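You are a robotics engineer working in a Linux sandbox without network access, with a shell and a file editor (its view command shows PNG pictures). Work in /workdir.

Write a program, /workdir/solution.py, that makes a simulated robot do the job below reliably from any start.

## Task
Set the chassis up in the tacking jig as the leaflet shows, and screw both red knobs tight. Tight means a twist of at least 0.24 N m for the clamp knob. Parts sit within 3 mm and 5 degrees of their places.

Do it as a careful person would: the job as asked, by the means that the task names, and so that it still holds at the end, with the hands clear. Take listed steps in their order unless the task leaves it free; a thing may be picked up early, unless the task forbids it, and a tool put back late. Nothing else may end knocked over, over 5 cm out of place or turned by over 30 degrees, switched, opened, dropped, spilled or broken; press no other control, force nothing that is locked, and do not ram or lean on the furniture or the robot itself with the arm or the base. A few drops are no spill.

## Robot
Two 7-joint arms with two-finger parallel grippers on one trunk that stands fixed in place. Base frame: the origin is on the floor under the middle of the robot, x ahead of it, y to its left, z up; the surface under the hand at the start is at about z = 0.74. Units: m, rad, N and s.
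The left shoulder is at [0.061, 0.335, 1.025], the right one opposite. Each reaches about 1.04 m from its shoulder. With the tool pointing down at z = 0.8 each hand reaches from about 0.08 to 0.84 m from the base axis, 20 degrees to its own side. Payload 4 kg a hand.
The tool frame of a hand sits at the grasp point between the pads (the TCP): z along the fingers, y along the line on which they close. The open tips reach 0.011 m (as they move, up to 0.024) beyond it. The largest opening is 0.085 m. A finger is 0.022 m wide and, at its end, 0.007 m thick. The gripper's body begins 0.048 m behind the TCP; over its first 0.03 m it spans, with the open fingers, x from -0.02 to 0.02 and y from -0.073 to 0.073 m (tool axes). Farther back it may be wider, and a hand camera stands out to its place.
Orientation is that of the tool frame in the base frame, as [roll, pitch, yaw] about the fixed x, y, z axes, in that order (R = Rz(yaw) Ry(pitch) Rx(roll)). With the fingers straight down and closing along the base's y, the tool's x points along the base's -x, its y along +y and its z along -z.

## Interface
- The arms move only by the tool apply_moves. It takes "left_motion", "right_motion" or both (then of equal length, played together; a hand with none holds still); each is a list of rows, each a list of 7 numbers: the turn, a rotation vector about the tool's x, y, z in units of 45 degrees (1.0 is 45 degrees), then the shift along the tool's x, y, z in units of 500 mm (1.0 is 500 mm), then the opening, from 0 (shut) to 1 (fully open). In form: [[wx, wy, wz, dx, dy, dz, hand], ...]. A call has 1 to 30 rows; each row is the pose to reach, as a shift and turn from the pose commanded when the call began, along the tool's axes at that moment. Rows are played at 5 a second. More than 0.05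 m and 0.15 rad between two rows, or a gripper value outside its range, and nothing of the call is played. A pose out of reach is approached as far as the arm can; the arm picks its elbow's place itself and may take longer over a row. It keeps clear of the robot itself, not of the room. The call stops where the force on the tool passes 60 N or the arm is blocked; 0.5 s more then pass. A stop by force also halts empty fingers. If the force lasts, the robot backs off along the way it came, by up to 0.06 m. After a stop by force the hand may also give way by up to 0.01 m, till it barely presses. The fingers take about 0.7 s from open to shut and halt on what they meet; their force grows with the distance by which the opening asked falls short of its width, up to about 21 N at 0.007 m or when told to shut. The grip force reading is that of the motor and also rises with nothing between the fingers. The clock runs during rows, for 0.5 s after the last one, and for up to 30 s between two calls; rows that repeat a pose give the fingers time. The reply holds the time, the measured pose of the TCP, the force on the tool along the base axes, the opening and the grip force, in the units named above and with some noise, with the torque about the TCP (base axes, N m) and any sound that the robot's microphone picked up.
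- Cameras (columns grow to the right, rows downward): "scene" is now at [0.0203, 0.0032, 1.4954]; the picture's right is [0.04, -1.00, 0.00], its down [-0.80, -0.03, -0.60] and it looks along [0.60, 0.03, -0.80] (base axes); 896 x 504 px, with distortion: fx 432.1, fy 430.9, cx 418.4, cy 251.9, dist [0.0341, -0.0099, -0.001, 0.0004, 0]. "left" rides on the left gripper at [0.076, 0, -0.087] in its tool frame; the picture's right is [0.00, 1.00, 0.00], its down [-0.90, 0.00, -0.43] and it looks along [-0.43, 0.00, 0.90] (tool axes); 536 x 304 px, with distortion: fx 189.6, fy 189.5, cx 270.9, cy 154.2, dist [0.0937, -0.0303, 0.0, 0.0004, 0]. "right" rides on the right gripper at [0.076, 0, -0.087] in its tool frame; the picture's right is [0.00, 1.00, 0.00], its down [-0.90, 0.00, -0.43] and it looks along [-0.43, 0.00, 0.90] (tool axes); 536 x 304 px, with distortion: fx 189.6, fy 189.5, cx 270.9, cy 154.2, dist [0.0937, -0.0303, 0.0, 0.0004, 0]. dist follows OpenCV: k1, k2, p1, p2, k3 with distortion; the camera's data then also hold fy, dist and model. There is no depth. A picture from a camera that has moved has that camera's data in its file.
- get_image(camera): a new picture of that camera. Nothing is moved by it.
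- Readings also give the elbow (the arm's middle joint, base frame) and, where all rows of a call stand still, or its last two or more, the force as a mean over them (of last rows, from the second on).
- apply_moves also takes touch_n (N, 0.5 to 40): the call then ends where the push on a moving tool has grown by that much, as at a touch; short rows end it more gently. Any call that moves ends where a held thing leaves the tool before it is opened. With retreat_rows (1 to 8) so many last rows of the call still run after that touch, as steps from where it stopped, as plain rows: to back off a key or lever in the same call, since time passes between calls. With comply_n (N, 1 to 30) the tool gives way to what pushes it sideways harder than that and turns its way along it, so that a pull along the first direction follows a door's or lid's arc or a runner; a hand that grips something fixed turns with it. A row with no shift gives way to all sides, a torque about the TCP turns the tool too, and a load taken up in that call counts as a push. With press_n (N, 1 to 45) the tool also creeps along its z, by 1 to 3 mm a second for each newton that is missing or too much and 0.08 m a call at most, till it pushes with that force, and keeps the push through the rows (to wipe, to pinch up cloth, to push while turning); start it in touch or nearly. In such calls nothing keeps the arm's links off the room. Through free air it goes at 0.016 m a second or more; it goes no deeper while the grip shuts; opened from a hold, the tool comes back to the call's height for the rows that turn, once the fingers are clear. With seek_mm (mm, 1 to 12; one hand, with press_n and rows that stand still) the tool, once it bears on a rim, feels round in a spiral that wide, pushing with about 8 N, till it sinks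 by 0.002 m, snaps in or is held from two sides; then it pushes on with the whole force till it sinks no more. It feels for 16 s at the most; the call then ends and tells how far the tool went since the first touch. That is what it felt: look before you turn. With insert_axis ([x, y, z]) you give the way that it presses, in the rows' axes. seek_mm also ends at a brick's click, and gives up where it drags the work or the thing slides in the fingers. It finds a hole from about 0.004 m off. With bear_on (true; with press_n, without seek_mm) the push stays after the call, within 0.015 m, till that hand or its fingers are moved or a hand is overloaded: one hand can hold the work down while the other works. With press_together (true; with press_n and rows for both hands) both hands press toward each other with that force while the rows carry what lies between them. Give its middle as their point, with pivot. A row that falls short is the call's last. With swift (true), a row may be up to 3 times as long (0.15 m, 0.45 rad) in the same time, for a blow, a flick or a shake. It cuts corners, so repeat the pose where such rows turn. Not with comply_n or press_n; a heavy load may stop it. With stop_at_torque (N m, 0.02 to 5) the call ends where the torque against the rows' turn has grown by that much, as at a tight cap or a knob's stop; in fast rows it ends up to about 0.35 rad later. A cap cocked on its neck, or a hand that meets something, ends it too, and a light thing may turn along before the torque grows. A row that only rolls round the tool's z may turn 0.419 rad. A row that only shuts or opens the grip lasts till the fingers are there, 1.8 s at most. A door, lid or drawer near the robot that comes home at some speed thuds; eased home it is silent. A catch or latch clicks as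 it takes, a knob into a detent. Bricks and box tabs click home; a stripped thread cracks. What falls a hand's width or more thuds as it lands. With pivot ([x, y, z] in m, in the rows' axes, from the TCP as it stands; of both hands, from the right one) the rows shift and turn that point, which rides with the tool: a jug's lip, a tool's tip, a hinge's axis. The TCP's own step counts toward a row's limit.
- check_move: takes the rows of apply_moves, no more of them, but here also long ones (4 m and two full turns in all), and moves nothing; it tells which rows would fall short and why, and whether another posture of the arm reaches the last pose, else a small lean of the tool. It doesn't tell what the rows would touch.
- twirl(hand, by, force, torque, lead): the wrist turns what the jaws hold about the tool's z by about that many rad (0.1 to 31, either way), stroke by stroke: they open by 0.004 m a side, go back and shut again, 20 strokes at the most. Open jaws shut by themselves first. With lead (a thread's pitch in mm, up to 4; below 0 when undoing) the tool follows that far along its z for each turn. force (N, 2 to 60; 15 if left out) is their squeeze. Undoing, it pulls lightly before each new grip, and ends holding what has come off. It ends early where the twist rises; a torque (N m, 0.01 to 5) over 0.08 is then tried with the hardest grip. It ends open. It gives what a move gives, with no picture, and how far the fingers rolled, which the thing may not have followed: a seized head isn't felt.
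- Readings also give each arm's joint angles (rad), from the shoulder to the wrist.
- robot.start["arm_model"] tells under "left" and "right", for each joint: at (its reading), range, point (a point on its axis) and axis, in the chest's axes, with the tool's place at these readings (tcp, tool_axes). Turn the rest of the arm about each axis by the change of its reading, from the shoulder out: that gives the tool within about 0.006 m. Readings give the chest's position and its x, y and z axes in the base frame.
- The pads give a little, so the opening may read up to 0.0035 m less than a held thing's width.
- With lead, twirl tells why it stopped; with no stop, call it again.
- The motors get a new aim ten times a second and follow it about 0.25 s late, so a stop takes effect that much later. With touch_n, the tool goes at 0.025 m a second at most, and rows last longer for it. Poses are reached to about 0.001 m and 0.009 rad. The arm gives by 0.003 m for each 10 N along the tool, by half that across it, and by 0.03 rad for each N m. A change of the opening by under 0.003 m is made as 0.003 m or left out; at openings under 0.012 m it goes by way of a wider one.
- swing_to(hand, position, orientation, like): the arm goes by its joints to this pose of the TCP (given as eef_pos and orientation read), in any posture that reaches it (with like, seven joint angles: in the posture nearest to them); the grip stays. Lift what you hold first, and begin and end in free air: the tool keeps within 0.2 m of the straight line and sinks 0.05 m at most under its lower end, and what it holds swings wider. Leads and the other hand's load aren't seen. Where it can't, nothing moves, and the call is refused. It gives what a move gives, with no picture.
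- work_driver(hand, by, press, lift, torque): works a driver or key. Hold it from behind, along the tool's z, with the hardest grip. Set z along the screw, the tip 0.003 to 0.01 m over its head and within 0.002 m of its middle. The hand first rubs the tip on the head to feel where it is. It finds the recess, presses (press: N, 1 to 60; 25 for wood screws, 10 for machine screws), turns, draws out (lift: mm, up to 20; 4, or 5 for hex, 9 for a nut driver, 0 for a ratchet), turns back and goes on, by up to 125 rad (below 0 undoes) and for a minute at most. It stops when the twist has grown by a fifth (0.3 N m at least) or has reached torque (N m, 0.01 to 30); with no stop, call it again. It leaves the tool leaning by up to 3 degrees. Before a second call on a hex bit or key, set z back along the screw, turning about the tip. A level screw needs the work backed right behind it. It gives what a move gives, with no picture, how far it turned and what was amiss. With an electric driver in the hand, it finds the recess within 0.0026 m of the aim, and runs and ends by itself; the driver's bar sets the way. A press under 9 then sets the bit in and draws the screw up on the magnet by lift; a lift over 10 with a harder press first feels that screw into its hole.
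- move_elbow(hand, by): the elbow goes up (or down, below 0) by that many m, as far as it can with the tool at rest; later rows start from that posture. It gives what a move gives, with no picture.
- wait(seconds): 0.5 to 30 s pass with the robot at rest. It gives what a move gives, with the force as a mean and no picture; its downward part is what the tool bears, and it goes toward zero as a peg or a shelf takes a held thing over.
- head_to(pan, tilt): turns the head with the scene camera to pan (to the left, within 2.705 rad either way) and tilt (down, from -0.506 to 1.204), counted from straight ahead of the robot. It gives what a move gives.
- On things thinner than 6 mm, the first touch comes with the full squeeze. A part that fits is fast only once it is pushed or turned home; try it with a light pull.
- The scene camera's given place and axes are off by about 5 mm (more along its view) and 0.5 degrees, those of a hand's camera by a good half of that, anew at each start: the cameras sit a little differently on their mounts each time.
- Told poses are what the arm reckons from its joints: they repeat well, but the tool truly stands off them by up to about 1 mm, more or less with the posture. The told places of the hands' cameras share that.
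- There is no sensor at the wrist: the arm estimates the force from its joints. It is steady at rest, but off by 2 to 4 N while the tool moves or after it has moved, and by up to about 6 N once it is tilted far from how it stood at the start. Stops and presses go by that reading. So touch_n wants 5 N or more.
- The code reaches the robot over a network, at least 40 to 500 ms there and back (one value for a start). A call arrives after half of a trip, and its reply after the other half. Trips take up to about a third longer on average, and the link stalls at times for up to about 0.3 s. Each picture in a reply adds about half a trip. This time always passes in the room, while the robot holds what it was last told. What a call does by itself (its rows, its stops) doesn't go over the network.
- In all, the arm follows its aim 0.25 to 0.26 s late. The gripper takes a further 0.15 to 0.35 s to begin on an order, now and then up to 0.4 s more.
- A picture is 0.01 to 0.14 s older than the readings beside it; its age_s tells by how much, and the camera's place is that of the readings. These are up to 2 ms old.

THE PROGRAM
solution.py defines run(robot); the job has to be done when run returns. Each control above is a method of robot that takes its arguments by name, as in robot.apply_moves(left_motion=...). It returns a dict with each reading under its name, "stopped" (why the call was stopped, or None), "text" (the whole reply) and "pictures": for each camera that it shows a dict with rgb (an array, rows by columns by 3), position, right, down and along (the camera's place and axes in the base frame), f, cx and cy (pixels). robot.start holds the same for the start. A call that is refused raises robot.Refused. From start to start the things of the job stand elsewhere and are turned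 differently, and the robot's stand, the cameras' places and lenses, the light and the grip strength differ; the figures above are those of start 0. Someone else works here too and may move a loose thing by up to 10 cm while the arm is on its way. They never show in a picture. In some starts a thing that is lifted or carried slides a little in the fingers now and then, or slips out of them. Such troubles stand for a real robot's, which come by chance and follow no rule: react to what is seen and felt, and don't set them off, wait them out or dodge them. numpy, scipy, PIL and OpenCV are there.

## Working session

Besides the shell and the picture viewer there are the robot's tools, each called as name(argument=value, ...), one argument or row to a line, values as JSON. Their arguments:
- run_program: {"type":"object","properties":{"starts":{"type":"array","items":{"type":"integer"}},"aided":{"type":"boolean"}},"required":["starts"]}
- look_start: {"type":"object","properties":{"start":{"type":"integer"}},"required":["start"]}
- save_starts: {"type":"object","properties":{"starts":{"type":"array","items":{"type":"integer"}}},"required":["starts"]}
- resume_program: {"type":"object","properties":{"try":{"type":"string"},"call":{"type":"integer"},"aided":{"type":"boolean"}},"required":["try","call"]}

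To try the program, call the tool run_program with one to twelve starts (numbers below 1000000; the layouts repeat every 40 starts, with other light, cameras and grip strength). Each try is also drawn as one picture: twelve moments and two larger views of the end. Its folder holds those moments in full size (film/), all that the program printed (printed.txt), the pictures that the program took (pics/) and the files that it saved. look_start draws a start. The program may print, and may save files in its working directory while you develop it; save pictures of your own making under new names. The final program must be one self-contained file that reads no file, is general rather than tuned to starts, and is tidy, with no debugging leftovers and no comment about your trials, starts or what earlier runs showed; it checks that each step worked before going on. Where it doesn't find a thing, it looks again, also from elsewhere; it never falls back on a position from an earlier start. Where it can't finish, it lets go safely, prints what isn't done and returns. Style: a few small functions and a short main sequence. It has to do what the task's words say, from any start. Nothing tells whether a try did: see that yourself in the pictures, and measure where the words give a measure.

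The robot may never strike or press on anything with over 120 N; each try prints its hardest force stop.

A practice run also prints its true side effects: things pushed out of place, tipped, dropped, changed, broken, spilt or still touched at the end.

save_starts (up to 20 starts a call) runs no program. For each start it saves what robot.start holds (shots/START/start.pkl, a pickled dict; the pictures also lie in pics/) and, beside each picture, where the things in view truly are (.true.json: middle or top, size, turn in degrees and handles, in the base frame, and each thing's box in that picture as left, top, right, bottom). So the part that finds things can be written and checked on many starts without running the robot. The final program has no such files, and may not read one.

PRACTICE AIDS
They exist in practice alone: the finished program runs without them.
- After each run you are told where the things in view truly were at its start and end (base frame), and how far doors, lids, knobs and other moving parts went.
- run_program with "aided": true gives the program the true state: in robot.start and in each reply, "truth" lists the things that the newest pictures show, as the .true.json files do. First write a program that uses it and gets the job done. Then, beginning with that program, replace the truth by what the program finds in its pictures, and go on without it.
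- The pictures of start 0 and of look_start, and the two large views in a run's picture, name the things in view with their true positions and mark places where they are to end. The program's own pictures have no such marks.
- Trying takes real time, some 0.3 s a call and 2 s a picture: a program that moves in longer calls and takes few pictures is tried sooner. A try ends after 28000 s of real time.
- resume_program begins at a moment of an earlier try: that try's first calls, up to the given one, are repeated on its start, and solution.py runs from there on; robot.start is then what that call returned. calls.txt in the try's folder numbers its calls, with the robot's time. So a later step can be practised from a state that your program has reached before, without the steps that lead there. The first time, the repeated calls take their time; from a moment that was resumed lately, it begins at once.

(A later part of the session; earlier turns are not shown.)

```bash
cd /workdir/dev; cat p5_plan.py p6_move.py
```

```text
# ---------------------------------------------------------------- planning grips

# Width between the pads, the plane midway between them, and the patch that they can touch: half length, foot, top (mm).
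GRIPS = {'bar': (16, 0, 54, 0, 12), 'strap': (25, 0, 40, 0, 10), 'channel': (2, 49, 19, 14, 40),
         'wall': (2, 0, 47, 0, 38), 'divider': (2, 0, 47, 0, 38), 'spine': (2, 0, 70, 0, 38),
         'pin': (16, 0, 0, 12, 20), 'boss': (16, 0, 0, 0, 16), 'post': (18, 0, 0, 12, 60),
         'washer': (23, 0, 0, 0, 4), 'knob': (32, 0, 0, 8, 20)}
SIDE_GRIPS = {'bar': (12, -6, 54, -8, 8), 'strap': (10, -5, 40, -12.5, 12.5), **dict.fromkeys(PLATES, (38, -19, 47, -1, 1))}
MOVABLE = ('bar', 'strap', 'pin', 'boss', 'post', 'knob', 'channel')
Plan = collections.namedtuple('Plan', 'arm start width opening cost pick place', defaults=[None])


@functools.cache
def symmetries(kind):
    """The turns that leave a part looking the same."""
    yaws = range(0, 360, 15) if kind in ROUND else [0] if kind == 'strap' else [0, 180]
    turns = [flat(0, 0, 0, yaw * DEG) for yaw in yaws]
    if kind in ('bar', 'strap', 'boss', 'washer'):
        turns += [T @ pose(Z * SHAPES[kind].height, turn(np.pi * X)) for T in turns]
    return np.array(turns)


def grip_sizes(kind, on_side):
    return np.array((SIDE_GRIPS if on_side else GRIPS)[kind]) * MM


def edge_pinches():
    """Holds of a flat plate by its long edges; those at its ends leave the middle free for the other hand."""
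    poses = [pose((x, -0.019, MM + tip_length(0.038)), tool_axes(side)) for x in (0.041, -0.041, 0) for side in (0, np.pi)]
    return pose(R=turn(-90 * DEG * X)) @ poses, np.array([0, 0, 0, 0, 3, 3])


def end_pinches():
    """Holds of a lying boss by its flat ends."""
    poses = [pose((x * MM, 0, tip_length(0.016) - 5 * MM), tool_axes(side)) for x in (0, -5, 5) for side in (0, np.pi)]
    return pose(0.008 * Z, turn(90 * DEG * X)) @ poses, np.array([1, 1, 2, 2, 2, 2])


@functools.cache
def grips(kind, on_side, on_head):
    """Tool poses in the part's frame that hold it, each with a cost for a small or lopsided hold."""
    if on_side and kind in PLATES:
        return edge_pinches()
    width, plane, half, foot, top = grip_sizes(kind, on_side)
    upright = pose(Z * top, turn(np.pi * X)) if on_head else pose(R=turn(-90 * DEG * on_side * X))
    patch = np.stack(np.meshgrid(np.arange(-half, half + 1e-6, 2 * MM), plane, np.arange(foot + MM / 2, top, MM)), -1).reshape(-1, 3)
    ample = (10 if half else 1) * min(top - foot, 0.024) / MM
    steps = int((half + 0.01) / (4 * MM))
    tips = np.stack(np.meshgrid(np.arange(-steps, steps + 1) * 4 * MM, plane,
                                np.arange(max(foot - 0.0045, top - 0.028), top + 0.008, (1 if top - foot < 0.02 else 3) * MM)), -1).reshape(-1, 3)
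    poses, costs = map(list, end_pinches() if kind == 'boss' else ((), ()))
    most, balance = 180 if kind == 'knob' else 135 if kind in ROUND else 60, 0.011 if kind in PLATES else 0.04
    for side in [0] if kind in ROUND else [0, np.pi]:
        for pitch in [-4, 4, *np.arange(-most, most + 1, 7.5)]:
            R = tool_axes(side, Y * pitch * DEG)
            on_pad = (patch - tips[:, None]) @ R
            touched = (abs(on_pad[..., 0]) < 0.01) & (abs(on_pad[..., 2] + 0.019) < 0.0181)
            count = touched.sum(1) + 1e-6
            lopsided, off_pad = (touched * patch[:, 0]).sum(1) / count, (touched * on_pad[..., 0]).sum(1) / count
            cost = 2 * np.maximum(1 - count / ample, 0) ** 2 + (lopsided / balance) ** 2 + 0.4 * (off_pad / 0.008) ** 2 + 2 * (top - tips[:, 2])
            good = count > 0.24 * ample
            poses += [pose(tip - R[:, 2] * tip_length(width), R) for tip in tips[good]]
            costs += list(cost[good])
    return upright @ np.array(poses), np.array(costs)


class Room:
    """Tells where a hand has room to come down on a part; the tighter the margins, the higher the cost."""

    def __init__(self, others, part, other_hand=None):
        self.other_hand = None if other_hand is None else KDTree(other_hand)
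        around, with_part = height_map(others), height_map(others + [part])
        self.maps = [(widened(around, pads * MM), widened(with_part, rest * MM), cost)
                     for pads, rest, cost in ((1, 1, 4), (2, 5, 0.7), (4, 9, 0))]

    def tips_free(self, poses, width):
        tips = np.array([[x, y * (width / 2 + 3 * MM), tip_length(width)] for x in (-0.011, 0.011) for y in (-1, 1)])
        return above(self.maps[0][0], poses, tips, 0.9 * MM)

    def cost(self, poses, width, opening):
        pads, rest = gripper(round(opening / MM))
        pads = pads.cloud + Z * (tip_length(width) - tip_length(opening))
        costs, free = np.full(len(poses), np.inf), np.ones(len(poses), bool)
        if self.other_hand is not None:
            hands = [apply(T, np.vstack([pads, rest.cloud])) for T in poses]
            free = np.array([np.isinf(self.other_hand.query(hand, distance_upper_bound=0.009)[0]).all() for hand in hands])
        for for_pads, for_rest, cost in self.maps:
            free[free] = above(for_pads, poses[free], pads, 0.9 * MM) & above(for_rest, poses[free], rest.cloud, 4 * MM)
            costs[free] = cost
        return costs


def above(heights, poses, cloud, gap):
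    points = cloud @ np.swapaxes(poses[..., :3, :3], -1, -2) + poses[..., None, :3, 3]
    return (points[..., 2] > height_at(heights, points) + gap).all(-1)


def strain(arm, poses, easy_lean, rise):
    """A cost for leaning, rolling and stretching at tool poses; infinite where they or the way up are out of reach."""
    lean, camera_low = np.arccos(np.clip(-poses[..., 2, 2], -1, 1)), np.maximum(-poses[..., 2, 0], 0)
    reach, _, roll = arm.posture(poses)
    raised = poses.copy()
    raised[..., 2, 3] += rise
    cost = (lean / easy_lean) ** 2 + camera_low ** 2 + 0.04 * roll ** 2 + 0.3 * ramp(reach, 0.70, REACH)
    return np.where(arm.reaches(poses) & arm.reaches(raised) & (lean < 61 * DEG), cost, np.inf)


def swings(part):
    """The pose of a part, then poses into which closing fingers swing it; each with the width to span and a cost."""
    width, _, _, foot, top = grip_sizes(part.kind, part.on_side)
    yield part.T, width, 0
    if part.kind == 'spine' and not part.askew:
        for roll in (2, -2, 4, -4, 6, -6):
            yield part.T @ pose(R=turn(roll * DEG * X)), width + 0.004, (roll / 5) ** 2
    elif part.kind in ('bar', 'strap') or (part.kind in ('pin', 'post') and abs(part.T[2, 2]) < 0.5):
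        pivot = apply(part.T, Z * (foot + top) / 2) if part.kind in ROUND else part.middle
        for yaw in np.array([15, -15, 30, -30, 45, -45]) * DEG:
            yield turned(part.T, yaw * Z, pivot), (width + 0.026 * abs(np.sin(yaw))) / np.cos(yaw), 2 + 4 * yaw ** 2


def reach_costs(arm, tools, room, width, easy_lean, rise):
    free, costs = tools[..., 2, 2] < -0.48, np.full(tools.shape[:2], np.inf)
    free[free] = room.tips_free(tools[free], width)
    costs[free] = strain(arm, tools[free], easy_lean, rise)
    return costs


def cheapest_grip(costs, ends, width, opening, limit):
    """The grip under the cost limit that leaves the hand room at both ends, as (cost, pick, place), or None."""
    bound, best = costs + sum(strains.min(1) for _, _, strains in ends), None
    for k in np.argsort(bound)[:3000]:
        if bound[k] >= limit - 0.02:
            break
        total, chosen = costs[k], []
        for tools, room, strains in ends:
            usable = np.isfinite(strains[k])
            options = strains[k][usable] + room.cost(tools[k][usable], width, opening)
            total += options.min()
            chosen.append(tools[k][usable][options.argmin()])
            if total >= limit:
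                break
        else:
            limit, best = total, (total, *chosen)
    return best


def release_height(kind, entry):
    """How far above its target a part leaves the fingers, or a knob meets its stud."""
    return entry if kind == 'knob' and entry else 0.003 if kind in ('boss', 'washer') else 0


def plan_transfer(arms, part, others, target=None, entry=None, other_hand=None):
    """The easiest way for an arm to take the part, and to set it at the target if there is one; None if there is no way.

    A seat in the jig has an entry height, a place on the table has none.
    """
    kind, width, floor = part.kind, grip_sizes(part.kind, part.on_side)[0], height_map(others)
    poses, costs = grips(kind, part.on_side, part.on_head)
    if kind == 'knob' and entry:
        on_axis = abs(poses[:, 0, 3] + (poses[:, 2, 3] - 0.014) * poses[:, 0, 2]) < MM
        costs = np.where(on_axis & (poses[:, 2, 2] < -np.cos(8 * DEG)), costs + (poses[:, 0, 2] / 0.07) ** 2, np.inf)
    at_target = {arm: [] for arm in arms}
    if target is not None:
        easy_lean, way_in = (30 * DEG, entry - release_height(kind, entry) + 0.006) if entry else (45 * DEG, 0.02)
        target = shifted(target, Z * release_height(kind, entry))
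        places, room = target @ symmetries(kind) @ poses[:, None], Room(others, Thing(kind, target))
        at_target = {arm: [(places, room, reach_costs(arm, places, room, width, easy_lean, way_in))] for arm in arms}
    best, room = None, Room(others, part, other_hand)
    for start, span, extra in swings(part):
        if extra >= 2 and kind not in ROUND:
            costs = np.where(abs(poses[:, 0, 3] + tip_length(width) * poses[:, 0, 2]) < 0.013, costs, np.inf)
        if (best and extra >= best.cost) or (extra >= 2 and not above(floor, start, SHAPES[kind].cloud, -3 * MM)):
            continue
        picks = start @ symmetries(kind) @ poses[:, None]
        for arm in arms:
            ends = [(picks, room, reach_costs(arm, picks, room, width, 45 * DEG, 0.025))] + at_target[arm]
            for opening, tight in ((max(span + 0.011, 0.014), 0), (max(span + 0.006, 0.012), 0.5)):
                found = cheapest_grip(costs + extra + tight, ends, width, opening, best.cost if best else np.inf)
                if found:
                    best = Plan(arm, start, width, opening, *found)
    return best


def cost_of(plan):
    return plan.cost if plan else 99


# ---------------------------------------------------------------- getting about

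class Cell:
    """The robot and what it knows of the bench."""

    def __init__(self, robot):
        self.robot, self.arms = robot, [Arm(robot, 'left'), Arm(robot, 'right')]
        self.things, self.jig, self.misses, self.traces = [], None, [], []
        self.sweeps, self.rack_pulled = 0, False

    def other(self, arm):
        return self.arms[arm is self.arms[0]]

    def besides(self, part):
        return [thing for thing in self.things if thing is not part]

    def every(self, *kinds):
        return [thing for thing in self.things if thing.kind in kinds]

    def loose(self, *kinds):
        return [thing for thing in self.every(*kinds or GRIPS) if not thing.placed]

    def missing(self, kind):
        return (1 if kind in ('channel', 'spine') else 2) - len(self.every(kind))


def bulk(arm):
    """Points on the hand and its load, in the tool frame."""
    clouds = [shape.cloud for gap in {arm.gap, max(arm.gap, arm.opening)} for shape in gripper(round(gap / MM))]
    return np.vstack(clouds + ([apply(arm.hold, SHAPES[arm.load.kind].cloud)] if arm.load else []))


def route(cell, arm, T):
    """Rows that go up, across and down to T, no higher than the things on the bench require."""
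    heights, cloud = widened(height_map(cell.besides(arm.load)), 0.011), bulk(arm)
    if np.linalg.norm((T - arm.aim)[:2, 3]) > 0.15:
        heights = np.maximum(heights, TABLE + 0.065)
    clearance = 0.022 if arm.load else 0.012  # a load may slide down in the fingers
    for z in np.arange(max(arm.aim[2, 3], T[2, 3]), 1.2, 0.012):
        A, B = (arm.drawn_in(shifted(P, Z * (z - P[2, 3]))) for P in (arm.aim, T))
        out = ((A + B)[:3, 3] / 2 - arm.shoulder) * (1, 1, 0)
        ways = [arm.between(A, B)]
        for P in (A, B):
            via = pose(arm.shoulder * (1, 1, 0) + 0.52 * unit(out) + z * Z, tool_axes(heading_and_lean(P[:3, :3])[0]))
            ways.append(arm.between(A, via) + arm.between(via, B))
        lead = min(0.13, arm.elbow_lead(A), arm.elbow_lead(B)) - 0.015
        for way in ways[:1 if np.linalg.norm(A - B) < 0.2 and z < 1.0 else 3]:
            poses = np.array([A] + way)
            if (arm.reaches(poses[1:], 12 * DEG).all() and arm.elbow_lead(poses).min() > lead and
                    above(heights, poses, cloud, clearance).all()):
                return arm.between(arm.aim, A, 0.025) + [A] + way + [B] + arm.between(B, T, 0.025)
    raise Trouble('no free way for the arm')


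def travel(cell, arm, T):
    if not cell.other(arm).parked:
        park(cell, cell.other(arm))
    if arm.joints[5] < 0 and not arm.load:  # the wrist has turned over
        park(cell, arm)
    arm.parked = False
    drive(arm, route(cell, arm, T))


def drive(arm, path):
    """Plays a path, lets the arm settle, and makes sure that it has arrived."""
    def miss():
        return np.linalg.norm((arm.T - path[-1])[:3, 3])

    stopped = arm.play(path + path[-1:] * 2)
    if not stopped and miss() > 0.002:
        log('redrive', arm.side, (arm.T - path[-1])[:3, 3] * 1000, arm.joints)  #DBG
        arm.aim = arm.T
        stopped = arm.move(path[-1], 0.01)
    arm.aim = halfway(arm.aim, arm.T)  # rows count from the commanded pose, which the readings tell only roughly
    if stopped or miss() > 0.006:
        log('drive', arm.side, arm.T[:3, 3] * 1000, path[-1][:3, 3] * 1000, arm.joints, stopped, said(arm))  #DBG
        raise Trouble(f'the {arm.side} arm did not get through: {stopped or "out of reach"}')


def park(cell, arm):
    """Takes an arm to the side, and back into an easy posture if it has drifted out of it."""
    stopped = arm.play(route(cell, arm, arm.home))
    if stopped:
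        raise Trouble(f'the {arm.side} arm did not get to the side: {stopped}')
    if abs(arm.joints - EASY_POSTURE).max() > 0.7:
        log('swing', arm.side, arm.joints)  #DBG
        arm.swing_home()
    arm.parked = True


def facing_axes(arm, point):
    """Tool axes with which the arm looks at a point with ease."""
    out = (point - arm.shoulder) * (1, 1, 0)
    lean = np.clip((np.linalg.norm(out) - 0.62) / WRIST_TO_TCP, 0.2, 0.8)
    return tool_axes(np.arctan2(out[1], out[0]), lean * np.cross(unit(out), Z))


def nearer_arm(cell, point):
    return min(cell.arms, key=lambda arm: np.linalg.norm(point - arm.shoulder))


def close_views(cell, arm, point, R, distance=0.075):
    """Two views of a point with the tool axes R: one from aside, and then one along the fingers."""
    heights, cloud, views = widened(height_map(cell.besides(arm.load)), 0.008), bulk(arm), []
    for offsets in ([(-0.04, 0.055, -0.02), (-0.04, -0.055, -0.02), (0, 0.055, -0.03), (0, -0.055, -0.03)], [(0, 0, 0)]):
        options = [arm.drawn_in(pose(point + R @ (offset - Z * (distance + more)) + Z * more, R))
                   for more in np.arange(0, 0.16, 0.01) for offset in offsets]
        T = next((T for T in options if arm.reaches(T, 8 * DEG) and above(heights, T, cloud, 0.008)), None)
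        if T is not None:
            travel(cell, arm, T)
            views.append(arm.look())
    return views
```

```bash
cd /workdir/dev; cat p7_survey.py; sed -n 1,200p p8_work.py
```

```text
# ---------------------------------------------------------------- surveying

IN_RACK = [('wall', flat(-0.02, 0.057, 0.008)), ('wall', flat(-0.02, 0.019, 0.008)), ('divider', flat(-0.02, -0.019, 0.008)),
           ('divider', flat(-0.02, -0.057, 0.008)), ('spine', flat(0.064, 0, 0.008, np.pi / 2))]
ON_BLOCK = np.array([(0.026, -0.025, 0), (0.078, -0.025, 0)])


def find_jig(cell):
    """Finds the jig in the first pictures, and sets each hand's camera right by it."""
    pictures = cell.robot.start['pictures']
    views = [View(pictures['scene'])] + [View(pictures[arm.side], tool=arm.T) for arm in cell.arms]
    for arm in cell.arms:
        park(cell, arm)
    views.append(View(cell.robot.get_image(camera='scene')['pictures']['scene']))
    rough = search_bench(SHAPES['jig'].marks, views, TABLE + 0.02, range(-120, -59, 2))[1]
    found = []
    for arm in cell.arms:
        views = []
        for heading, ahead, aside in ((95, 15, 0), (50, 20, 20), (-10, 20, 0), (-60, 10, -15), (-115, 20, 0)):
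            out = unit((rough[:3, 3] - arm.shoulder) * (1, 1, 0))
            R = tool_axes(arm.sign * heading * DEG, (ahead * np.cross(out, Z) + aside * arm.sign * out) * DEG)
            T = pose(rough[:3, 3] - 0.17 * R[:, 2], R)
            travel(cell, arm, arm.drawn_in(shifted(T, Z * max(0.91 - T[2, 3], 0))))
            views.append(arm.look())
        T, share = calibrate(views, search_bench(SHAPES['jig'].marks, views, TABLE + 0.02, range(-120, -59, 2))[1])
        log('cal', arm.side, T[:3, 3] * 1000, yaw_of(T) / DEG, share, arm.mount * 1000)  #DBG
        if share < 0.6:
            raise Trouble('the jig was not found')
        found.append(T)
    cell.jig = halfway(*found)
    cell.things.append(Thing('jig', cell.jig))


def sweep(cell):
    """Views of the whole bench from both hands, high enough to clear anything on it, and each time from other places."""
    views, rows = [], ((-0.22, 12), (-0.09, 18), (0.03, 25), (0.14, 38))
    shift = np.array([(0, 0, 0), (0.06, -0.05, 0), (-0.06, -0.02, 0)][cell.sweeps % 3])
    cell.sweeps += 1
    for arm, columns in zip(cell.arms, ((-0.08, -0.32), (0.18, 0.42))):
        arm.opening = WIDE
        for right, order in zip(columns, (1, -1)):
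            for ahead, lean in rows[::order]:
                T = pose(apply(cell.jig, shift + (right, ahead, 0.17)), tool_axes(0, -Y * lean * DEG))
                travel(cell, arm, arm.drawn_in(T))
                views.append(arm.look())
    return views


def find_large(cell, kind, views, yaws, allowed, extra=()):
    if cell.every(kind):
        return
    score, T = search_bench(np.vstack([SHAPES[kind].marks, *extra]), views, TABLE, yaws, allowed)
    if kind in ('rack', 'block', 'channel'):
        T = fit_pose(kind, T, best_views(views, T[:3, 3], 5), (4, 4, 0, 0, 0, 2))[0]
    log('large', kind, round(score, 2), T[:2, 3], round(yaw_of(T) / DEG))  #DBG
    if score - doubt(Thing(kind, T), cell.misses) > {'leaflet': 0.15, 'bin': 0.15, 'channel': 0.42}.get(kind, 0.33):
        cell.things.append(Thing(kind, T))


def is_new(cell, part):
    return all(np.linalg.norm(part.middle - other.middle) > 0.012 for other in cell.loose() + cell.every(part.kind))


def find_plates(cell, rack, views):
    slots = [Thing(kind, rack.T @ T) for kind, T in IN_RACK]
    for kind in PLATES:
        cell.things = [thing for thing in cell.things if thing.askew or thing not in cell.loose(kind)]
        fits = [fit_pose(kind, slot.T, views, (2, 2, 0, 0, 0, 1), (3, 2, 2), [rack] + [other for other in slots if other is not slot])
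                for slot in slots if slot.kind == kind]
        log('plate', kind, [round(float(f[1]), 2) for f in fits])  #DBG
        found = [Thing(kind, T) for T, share in sorted(fits, key=lambda f: -f[1]) if share - doubt(Thing(kind, T), cell.misses) > 0.57]
        cell.things += [plate for plate in found if is_new(cell, plate)][:cell.missing(kind)]


def credible(cell, kind, finds, heights):
    """The distinct, unburied parts among (likeness, pose) finds, as (trust, likeness, part), the most trusted first."""
    rated, kept = [], cell.every(*MATERIAL)
    for score, T in finds:
        part = Thing(kind, T)
        if score > 0.3 and np.mean(part.cloud[:, 2] > height_at(heights, part.cloud) - MM) > 0.4:
            rated.append((score - 2 * doubt(part, cell.misses), score, part))
    for trust, score, part in sorted(rated, key=lambda find: -find[0]):
        if all(np.linalg.norm(part.middle - other.middle) > (0.015 if other.kind == kind else 0.011) for other in kept):
            kept.append(part)
            yield trust, score, part


def find_small(cell, kind, views, spots):
    """Adds the missing parts of a kind from among the spots; looks closely where the views leave doubt."""
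    heights, missing = height_map(cell.things), cell.missing(kind)
    found = list(credible(cell, kind, [recognise(kind, spot, views, cell.things, heights, cell.misses) for spot in spots], heights))
    log('small', kind, *[f'{s:.2f} {p.middle} {tilt_of(p.T) / DEG:.0f};' for s, _, p in found[:3]])  #DBG
    trusts = [trust for trust, _, _ in found] + [0] * 3
    if trusts[missing - 1] < max(0.6, trusts[missing] + 0.12):
        finds = []
        for trust, score, part in found[:missing + 2]:
            if trust < 0.7:
                arm = nearer_arm(cell, part.middle)
                with contextlib.suppress(Trouble):
                    close = close_views(cell, arm, part.middle, facing_axes(arm, part.middle), 0.11)
                    score, part.T = recognise(kind, part.middle[:2], close, cell.things, heights, cell.misses)
            finds.append((score, part.T))
        found = list(credible(cell, kind, finds, heights))
        log('  close', kind, *[f'{s:.2f} {p.middle} {tilt_of(p.T) / DEG:.0f};' for s, _, p in found])  #DBG
    cell.things += [part for _, score, part in found if score > LEAST_LIKENESS[kind]][:missing]
    cell.traces += [part for _, _, part in found[:missing] if part not in cell.things]


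def search_around(cell, trace):
    """Searches closely where a part was last known or something like it shows, and each further time a little aside."""
    point = trace.middle + 0.07 * (trace.searches > 1) * turn(2.4 * trace.searches * Z)[0]
    heights, kind, arm, views = height_map(cell.things), trace.kind, nearer_arm(cell, point), []
    point[2], arm.opening, trace.searches = height_at(heights, point).clip(max=TABLE + 0.04), WIDE, trace.searches + 1
    for spin in (-40, 40):
        R = turn(spin * DEG * Z) @ facing_axes(arm, point)
        views += close_views(cell, arm, point - 0.03 * R[:, 0], R, 0.12)
    guesses = [shifted(seat, Z * entry * share) for seat_kind, seat, entry in open_seats(cell) for share in (0, 0.4, 0.8)
               if seat_kind == kind and np.linalg.norm((seat[:3, 3] - point)[:2]) < 0.1]
    score, T = recognise_askew(kind, point, views, cell.things, guesses)
    part = Thing(kind, T)
    part.askew = kind not in MATERIAL or on_uneven_ground(part.cloud, heights)
    log('ASKEW', part.kind, round(score, 2), part.middle * 1000, T[2, :3], part.askew, 'trace', point * 1000, true(part))  #DBG
    views and [keep(view, part.kind, T, 'askew') for view in views[::3]]  #DBG
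    if is_new(cell, part) and score - doubt(part, cell.misses) > max(LEAST_LIKENESS[kind], 0.48):
        cell.things.append(part)


def find_again(cell, part):
    """Forgets where a part is and searches for it close by; tells whether it was found."""
    cell.things, cell.traces = cell.besides(part), [part] + cell.traces
    search_around(cell, part)
    return not cell.missing(part.kind)


def find_missing(cell, views):
    """Adds what the views show of the things that are not yet known."""
    right, ahead, _ = np.moveaxis(apply(inverse(cell.jig), level(TABLE)), -1, 0)
    bench = (abs(right - 0.03) < 0.62) & (-0.37 < ahead) & (ahead < 0.41)

    def bare(things, margin):
        return bench & (height_at(widened(height_map(things), margin), BENCH) < TABLE + MM)

    blue = cv2.GaussianBlur(colour_maps(views, TABLE + 0.04)['blue'], (0, 0), 12)
    plates = [carried(T, SHAPES[kind].marks[::3]) for kind, T in IN_RACK if not cell.every(kind)]
    find_large(cell, 'leaflet', views, range(-110, -69, 2), bench & (0.12 < ahead) & (ahead < 0.3))
    find_large(cell, 'bin', views, range(-120, -59, 3), bench * ramp(blue, 0.2, 0.8))
    find_large(cell, 'rack', views, range(0, 360, 3), bare(cell.things, 0.03), plates)
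    find_large(cell, 'block', views, range(0, 360, 3), bare(cell.things, 0.03))
    find_large(cell, 'channel', views, range(0, 180, 3), bare(cell.things, 0.03))
    for rack in cell.every('rack'):
        find_plates(cell, rack, best_views(views, rack.middle, 4))
    screens = cell.every('leaflet', 'bin')
    maps = [colour_maps(views, TABLE + z, screens) for z in (0.01, 0.028, 0.05)]
    for block in cell.every('block') if cell.missing('washer') else ():
        find_small(cell, 'washer', views, apply(block.T, ON_BLOCK)[:, :2])
    for kind in MATERIAL:
        if cell.missing(kind):
            find_small(cell, kind, views, likely_spots(kind, maps, bare(screens, 0.006), 10 if MATERIAL[kind] == 'steel' else 5))


def survey(cell):
    """Looks over the bench and finds anew everything that is neither in its place nor known to lie askew."""
    views = sweep(cell)
    cell.traces += cell.loose()
    cell.things = [thing for thing in cell.things if thing.placed or thing.askew or thing.kind == 'jig']
    find_missing(cell, views)
    cell.traces = [trace for k, trace in enumerate(cell.traces) if cell.missing(trace.kind) and all(
        np.linalg.norm((trace.middle - other.middle)[:2]) > 0.02 for other in cell.things + cell.traces[:k] if other.kind == trace.kind)]
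    for trace in cell.traces[:3]:
        if cell.missing(trace.kind):
            with contextlib.suppress(Trouble):
                search_around(cell, trace)
    if any(map(cell.missing, GRIPS)):
        find_missing(cell, views + sweep(cell))


# ---------------------------------------------------------------- handling parts

def seats(right, ahead, height, yaw=0):
    return [flat(s * right * MM, s * ahead * MM, height * MM, (yaw + 90 - 90 * s) * DEG) for s in ((-1, 1) if right else (1,))]


# The leaflet's steps: the part, its seats on the jig, and how far above its seat it first meets the others.
STEPS = [('bar', seats(72, 0, -4, 90), 0.004), ('pin', seats(48, 24, -12), 0.012), ('channel', seats(0, 0, 8), 0.024),
         ('boss', seats(48, 24, 10), 0.022), ('wall', seats(72, 0, 10, 90), 0.038), ('divider', seats(24, 0, 10, 90), 0.038),
         ('spine', seats(0, 0, 10), 0.038), ('post', seats(134, 0, -12), 0.012), ('strap', seats(105, 0, 48), 0.032),
         ('washer', seats(104, 0, 58), 0.022), ('knob', seats(104, 0, 62), 0.018)]
TOUCH, PITCH, TORQUE = 7, 1.25, 0.33


def look_again(cell, part, plan):
    """Finds the part closely from where the hand will come down on it."""
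    arm, others = plan.arm, cell.besides(part)
    arm.opening = max(plan.opening, 0.04)
    views = close_views(cell, arm, part.middle, plan.pick[:3, :3], 0.075 if part.kind in MATERIAL else 0.11)
    if part.askew:
        score, T = refit(part.kind, part.T, views, near(others, part.middle, 0.08))
    elif part.kind in MATERIAL:
        score, T = recognise(part.kind, part.middle[:2], views, others, height_map(others), cell.misses)
    else:
        T, score = fit_pose(part.kind, part.T, views, (3, 3, 0.3, 0, 0, 2), (5, 3, 2, 2), near(others, part.middle, 0.05))
    log('again', part.kind, round(score, 2), (Thing(part.kind, T).middle - part.middle) * 1000, 'tilt', round(tilt_of(T) / DEG), len(views), true(Thing(part.kind, T)))  #DBG
    views and keep(views[-1], part.kind, T, 'again')  #DBG
    if score < LEAST_LIKENESS[part.kind] - 0.1 * part.askew:
        cell.misses.append(Thing(part.kind, part.T))
        raise Trouble(f'the {part.kind} is no longer where it was', part if part.askew else None)
    part.T = T


def rise(arm, by, step=0.01):
    drive(arm, arm.between(arm.aim, shifted(arm.aim, Z * by), step))


def close_on(arm, part, plan):
    """Shuts the fingers; tells whether they hold the part, which is then the arm's load."""
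    arm.grip(0)
    log('gap', arm.gap, arm.force)  #DBG
    if max(plan.width - 2.5 * MM, MM) < arm.gap < plan.width + 2 * MM:
        hold = inverse(arm.T) @ plan.start
        arm.load, arm.hold = part, shifted(hold, Y * ((inverse(plan.pick) @ plan.start)[1, 3] - hold[1, 3]))
    return arm.load is part


def way_out(T):
    """The direction between the pads that comes nearest to straight up."""
    return unit(Z - T[2, 1] * T[:3, 1])


def take(cell, part, plan):
    """Comes down on the part and closes the fingers on it; where it is thin and lies flat, they go on down to the floor."""
    arm, out = plan.arm, way_out(plan.pick)
    thin = part.kind == 'washer' or (part.on_side and part.kind in PLATES)
    to_floor = 0.006 * (thin and (apply(plan.pick, Z * tip_length(plan.width)) - part.middle) @ out > -2 * MM)
    arm.opening = plan.opening
    depth = (part.cloud @ out).max() - (apply(plan.pick, gripper(round(arm.opening / MM))[0].cloud) @ out).min()
    travel(cell, arm, arm.drawn_in(shifted(plan.pick, out * (depth + 0.008))))
    stopped = arm.move(shifted(plan.pick, -out * to_floor), 0.005, touch_n=TOUCH)
    log('down', (arm.T[:3, 3] - plan.pick[:3, 3]) * 1000, stopped)  #DBG
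    if (arm.T - plan.pick)[:3, 3] @ out > 0.002 or not close_on(arm, part, plan):
        cell.misses.append(Thing(part.kind, part.T))
        let_go(arm, plan.opening)
        raise Trouble(f'the fingers did not get hold of the {part.kind}', part)


def let_go(arm, opening):
    arm.load = None
    arm.grip(opening)
    away = way_out(arm.aim) * (0.03 + 0.03 * abs(arm.aim[2, 1]))
    drive(arm, arm.between(arm.aim, shifted(arm.aim, away), 0.01))


def check_hold(arm, view):
    """Measures how the load sits in the fingers, as far as the hand's own camera can tell."""
    kind, axes = arm.load.kind, arm.T[:3, :3]
    if kind == 'channel':
        guesses, spread = [pose(R=turn(droop * DEG * X)) for droop in (0, -1, 1, -2, 2)], (0.7, 0.7, 0.7, 0.7, 0.7, 0.5)
    elif kind in PLATES and abs(arm.hold[2, 1]) > 0.7:
        guesses, spread = [np.eye(4)], (2, 0.7, 1, 2, 3, 1)
    else:
        guesses, spread = [pose(y * MM * Y) for y in (0, -0.7, 0.7)], (0.3, 0.7, 0, 0, 0, 0.5)
    fits = [fit_pose(kind, arm.T @ guess @ arm.hold, [view], spread, (3, 2, 2), axes=axes) for guess in guesses]
    for drop in np.arange(4, 25, 2) * MM if kind in MATERIAL and fits[0][1] < 0.65 else ():
        T, share = fit_pose(kind, shifted(arm.T @ arm.hold, -Z * drop), [view], (0.3, 0.7, 0.7, 0, 1, 0.5), (3, 2, 2), axes=axes)
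        fits.append((T, share - 0.15))
    T, share = max(fits, key=lambda found: found[1])
    log('hold', round(share, 2), delta(kind, T, arm.T @ arm.hold, axes), arm.gap, true(Thing(kind, T)))  #DBG
    keep(view, kind, T, 'hold')  #DBG
    if share > 0.4:
        arm.hold = inverse(arm.T) @ T


def line_up(cell, arm, target, entry):
    """Brings the load just over its way in; gives the target as this arm sees it there."""
    placed, aim, views = [thing for thing in cell.things if thing.placed], target, []
    for height in (entry + 0.03, entry + 0.006):
        T = arm.drawn_in(shifted(aim, Z * height) @ inverse(arm.hold))
        drive(arm, arm.between(arm.aim, T, 0.01)) if views else travel(cell, arm, T)
        views.append(arm.look())
        check_hold(arm, views[-1])
        hiding = placed + [Thing(arm.load.kind, arm.T @ arm.hold)]
        moved = fit_pose('jig', cell.jig, views, (2, 2, 0.7, 0.1, 0.1, 0.3), (5, 3, 2, 2), hiding)[0] @ inverse(cell.jig)
        log('jig', (moved @ target - target)[:3, 3] * 1000, yaw_of(moved) / DEG, 'bias', arm.bias * 1000)  #DBG
        for channel in cell.every('channel') if arm.load.kind in PLATES else ():  # it has some play on the pins
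            moved = fit_pose('channel', moved @ channel.T, views, (1, 1, 0.3, 0.1, 0.1, 0.4), (3, 2, 2),
                             [thing for thing in hiding if thing is not channel])[0] @ inverse(channel.T)
            log('channel', (moved @ target - target)[:3, 3] * 1000, yaw_of(moved) / DEG)  #DBG
        aim = moved @ target
    return aim


def lower(arm, target, start, beyond=2.5 * MM, touch=TOUCH):
    """Lowers the load from `start` above the target until it touches; gives how far above the target it then is."""
    T = target @ inverse(arm.hold)
    drive(arm, arm.between(arm.aim, arm.drawn_in(shifted(T, Z * start)), 0.005))
    stopped = arm.move(shifted(T, -Z * beyond), 0.003, touch_n=touch)
    log('lower', (arm.T @ arm.hold - target)[:3, 3] * 1000, turn_of(arm.T[:3, :3] @ T[:3, :3].T) / DEG, arm.force, bool(stopped))  #DBG
    return arm.T[2, 3] - T[2, 3]


def feel_in(arm, target):
    arm.play([arm.aim] * 3, press_n=10, seek_mm=3, insert_axis=(-arm.aim[2, :3]).tolist())
    log('seek', (arm.T @ arm.hold - target)[:3, 3] * 1000, arm.force, arm.reply['stopped'])  #DBG
    return (arm.T @ arm.hold - target)[2, 3]


def lay_bar(arm, target):
    """Dips one end of a bar into its pocket, draws it against the pocket's end, and lets the other end down."""
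    lead = target[:3, 0] * np.copysign(1, inverse(arm.hold)[0, 3])
    dipped = shifted(turned(target, 3 * DEG * np.cross(Z, lead), target[:3, 3] + 0.055 * lead), -0.004 * lead)
    if lower(arm, dipped, 0.007) > 1.7 * MM:
        feel_in(arm, dipped)
    stopped = arm.move(shifted(arm.aim, 0.012 * lead), 0.002, touch_n=10)
    off = (arm.T @ arm.hold - target)[:3, 3] @ lead
    log('draw', off * 1000, arm.force, bool(stopped))  #DBG
    target = shifted(target, lead * np.clip(off - 0.3 * MM, -0.003, 0.003))
    lower(arm, target, 0.002)
    return feel_in(arm, target)


def stand_aside(cell, arm, target):
    """Stands the load on a bare place of the table, about as it is to stand at the target, and presses it level."""
    stops = np.array([resting(arm.load.kind, turn(yaw * DEG * Z) @ target[:3, :3], spot)
                      for spot in free_spots(cell, arm.load) for yaw in range(0, 360, 45)])
    tools, heights = stops @ inverse(arm.hold), widened(height_map(cell.besides(arm.load)), 0.008)
    stop = stops[np.argmin(strain(arm, tools, 45 * DEG, 0.03) + 20 * ~above(heights, tools, bulk(arm), -3 * MM))]
    travel(cell, arm, arm.drawn_in(shifted(stop, Z * 0.025) @ inverse(arm.hold)))
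    short = lower(arm, stop, 0.025, 0.012, 14)
    arm.load.T, arm.hold = stop, inverse(arm.T) @ shifted(arm.T @ arm.hold, -Z * short)


def meeting_pose(arm):
    """Where a plate is shown: in mid-air, with its face toward this arm and its top edge toward the other."""
    return pose((0.45, 0, 0.89), turn(arm.sign * 40 * DEG * X))


@contextlib.contextmanager
def showing(cell, arm, T):
    """Keeps the arm at the tool pose T while the other one comes to its load."""
    travel(cell, arm, T)
    arm.load.T, arm.parked = arm.T @ arm.hold, True
    try:
        yield cell.other(arm)
    finally:
        arm.parked = False


def inspect_plate(cell, arm):
    """Measures how a plate has slid in the fingers with the other hand's camera, since their own sees it edge-on."""
    plate, face_on = arm.load, meeting_pose(cell.other(arm))
    tools = face_on @ symmetries(plate.kind) @ inverse(arm.hold)
    with showing(cell, arm, tools[strain(arm, tools, 45 * DEG, 0).argmin()]) as other:
        other.opening = WIDE
        views = close_views(cell, other, plate.middle, tool_axes(0, arm.sign * 40 * DEG * X), 0.1)
    guesses = [shifted(turned(plate.T, tilt * DEG * plate.T[:3, 1], arm.T[:3, 3]), plate.T[:3, :3] @ (x, 0, z) * MM)
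               for tilt in range(-15, 16, 5) for x in (-4, 0, 4) for z in (4, 0, -4, -8, -12)]
    fits = [fit_pose(plate.kind, T, views, (3, 1, 3, 0.3, 4, 0.3), (4, 3, 2, 2), axes=plate.T[:3, :3]) for T in guesses]
    T, share = max(fits, key=lambda found: found[1])
    log('INSPECT', round(share, 2), delta(plate.kind, T, plate.T, plate.T[:3, :3]), true(Thing(plate.kind, T)))  #DBG
    views and [keep(view, plate.kind, T, 'inspect') for view in views]  #DBG
    if share > 0.45:
        arm.hold = inverse(arm.T) @ T
        arm.hold[1, 3] = 0


def insert(cell, arm, target, entry):
    """Brings the load to its seat and lowers it home, feeling for the way in where it sticks."""
    kind = arm.load.kind
    home = -4 * MM if kind == 'knob' else 2.5 * MM if kind == 'bar' else 4.5 * MM
    for attempt in range(4 if kind in PLATES else 2):
        if attempt and kind in PLATES:
            inspect_plate(cell, arm)
        aim = line_up(cell, arm, target, entry)
        short = lay_bar(arm, aim) if kind == 'bar' else lower(arm, aim, entry + 0.003)
        for _ in range(2):
```

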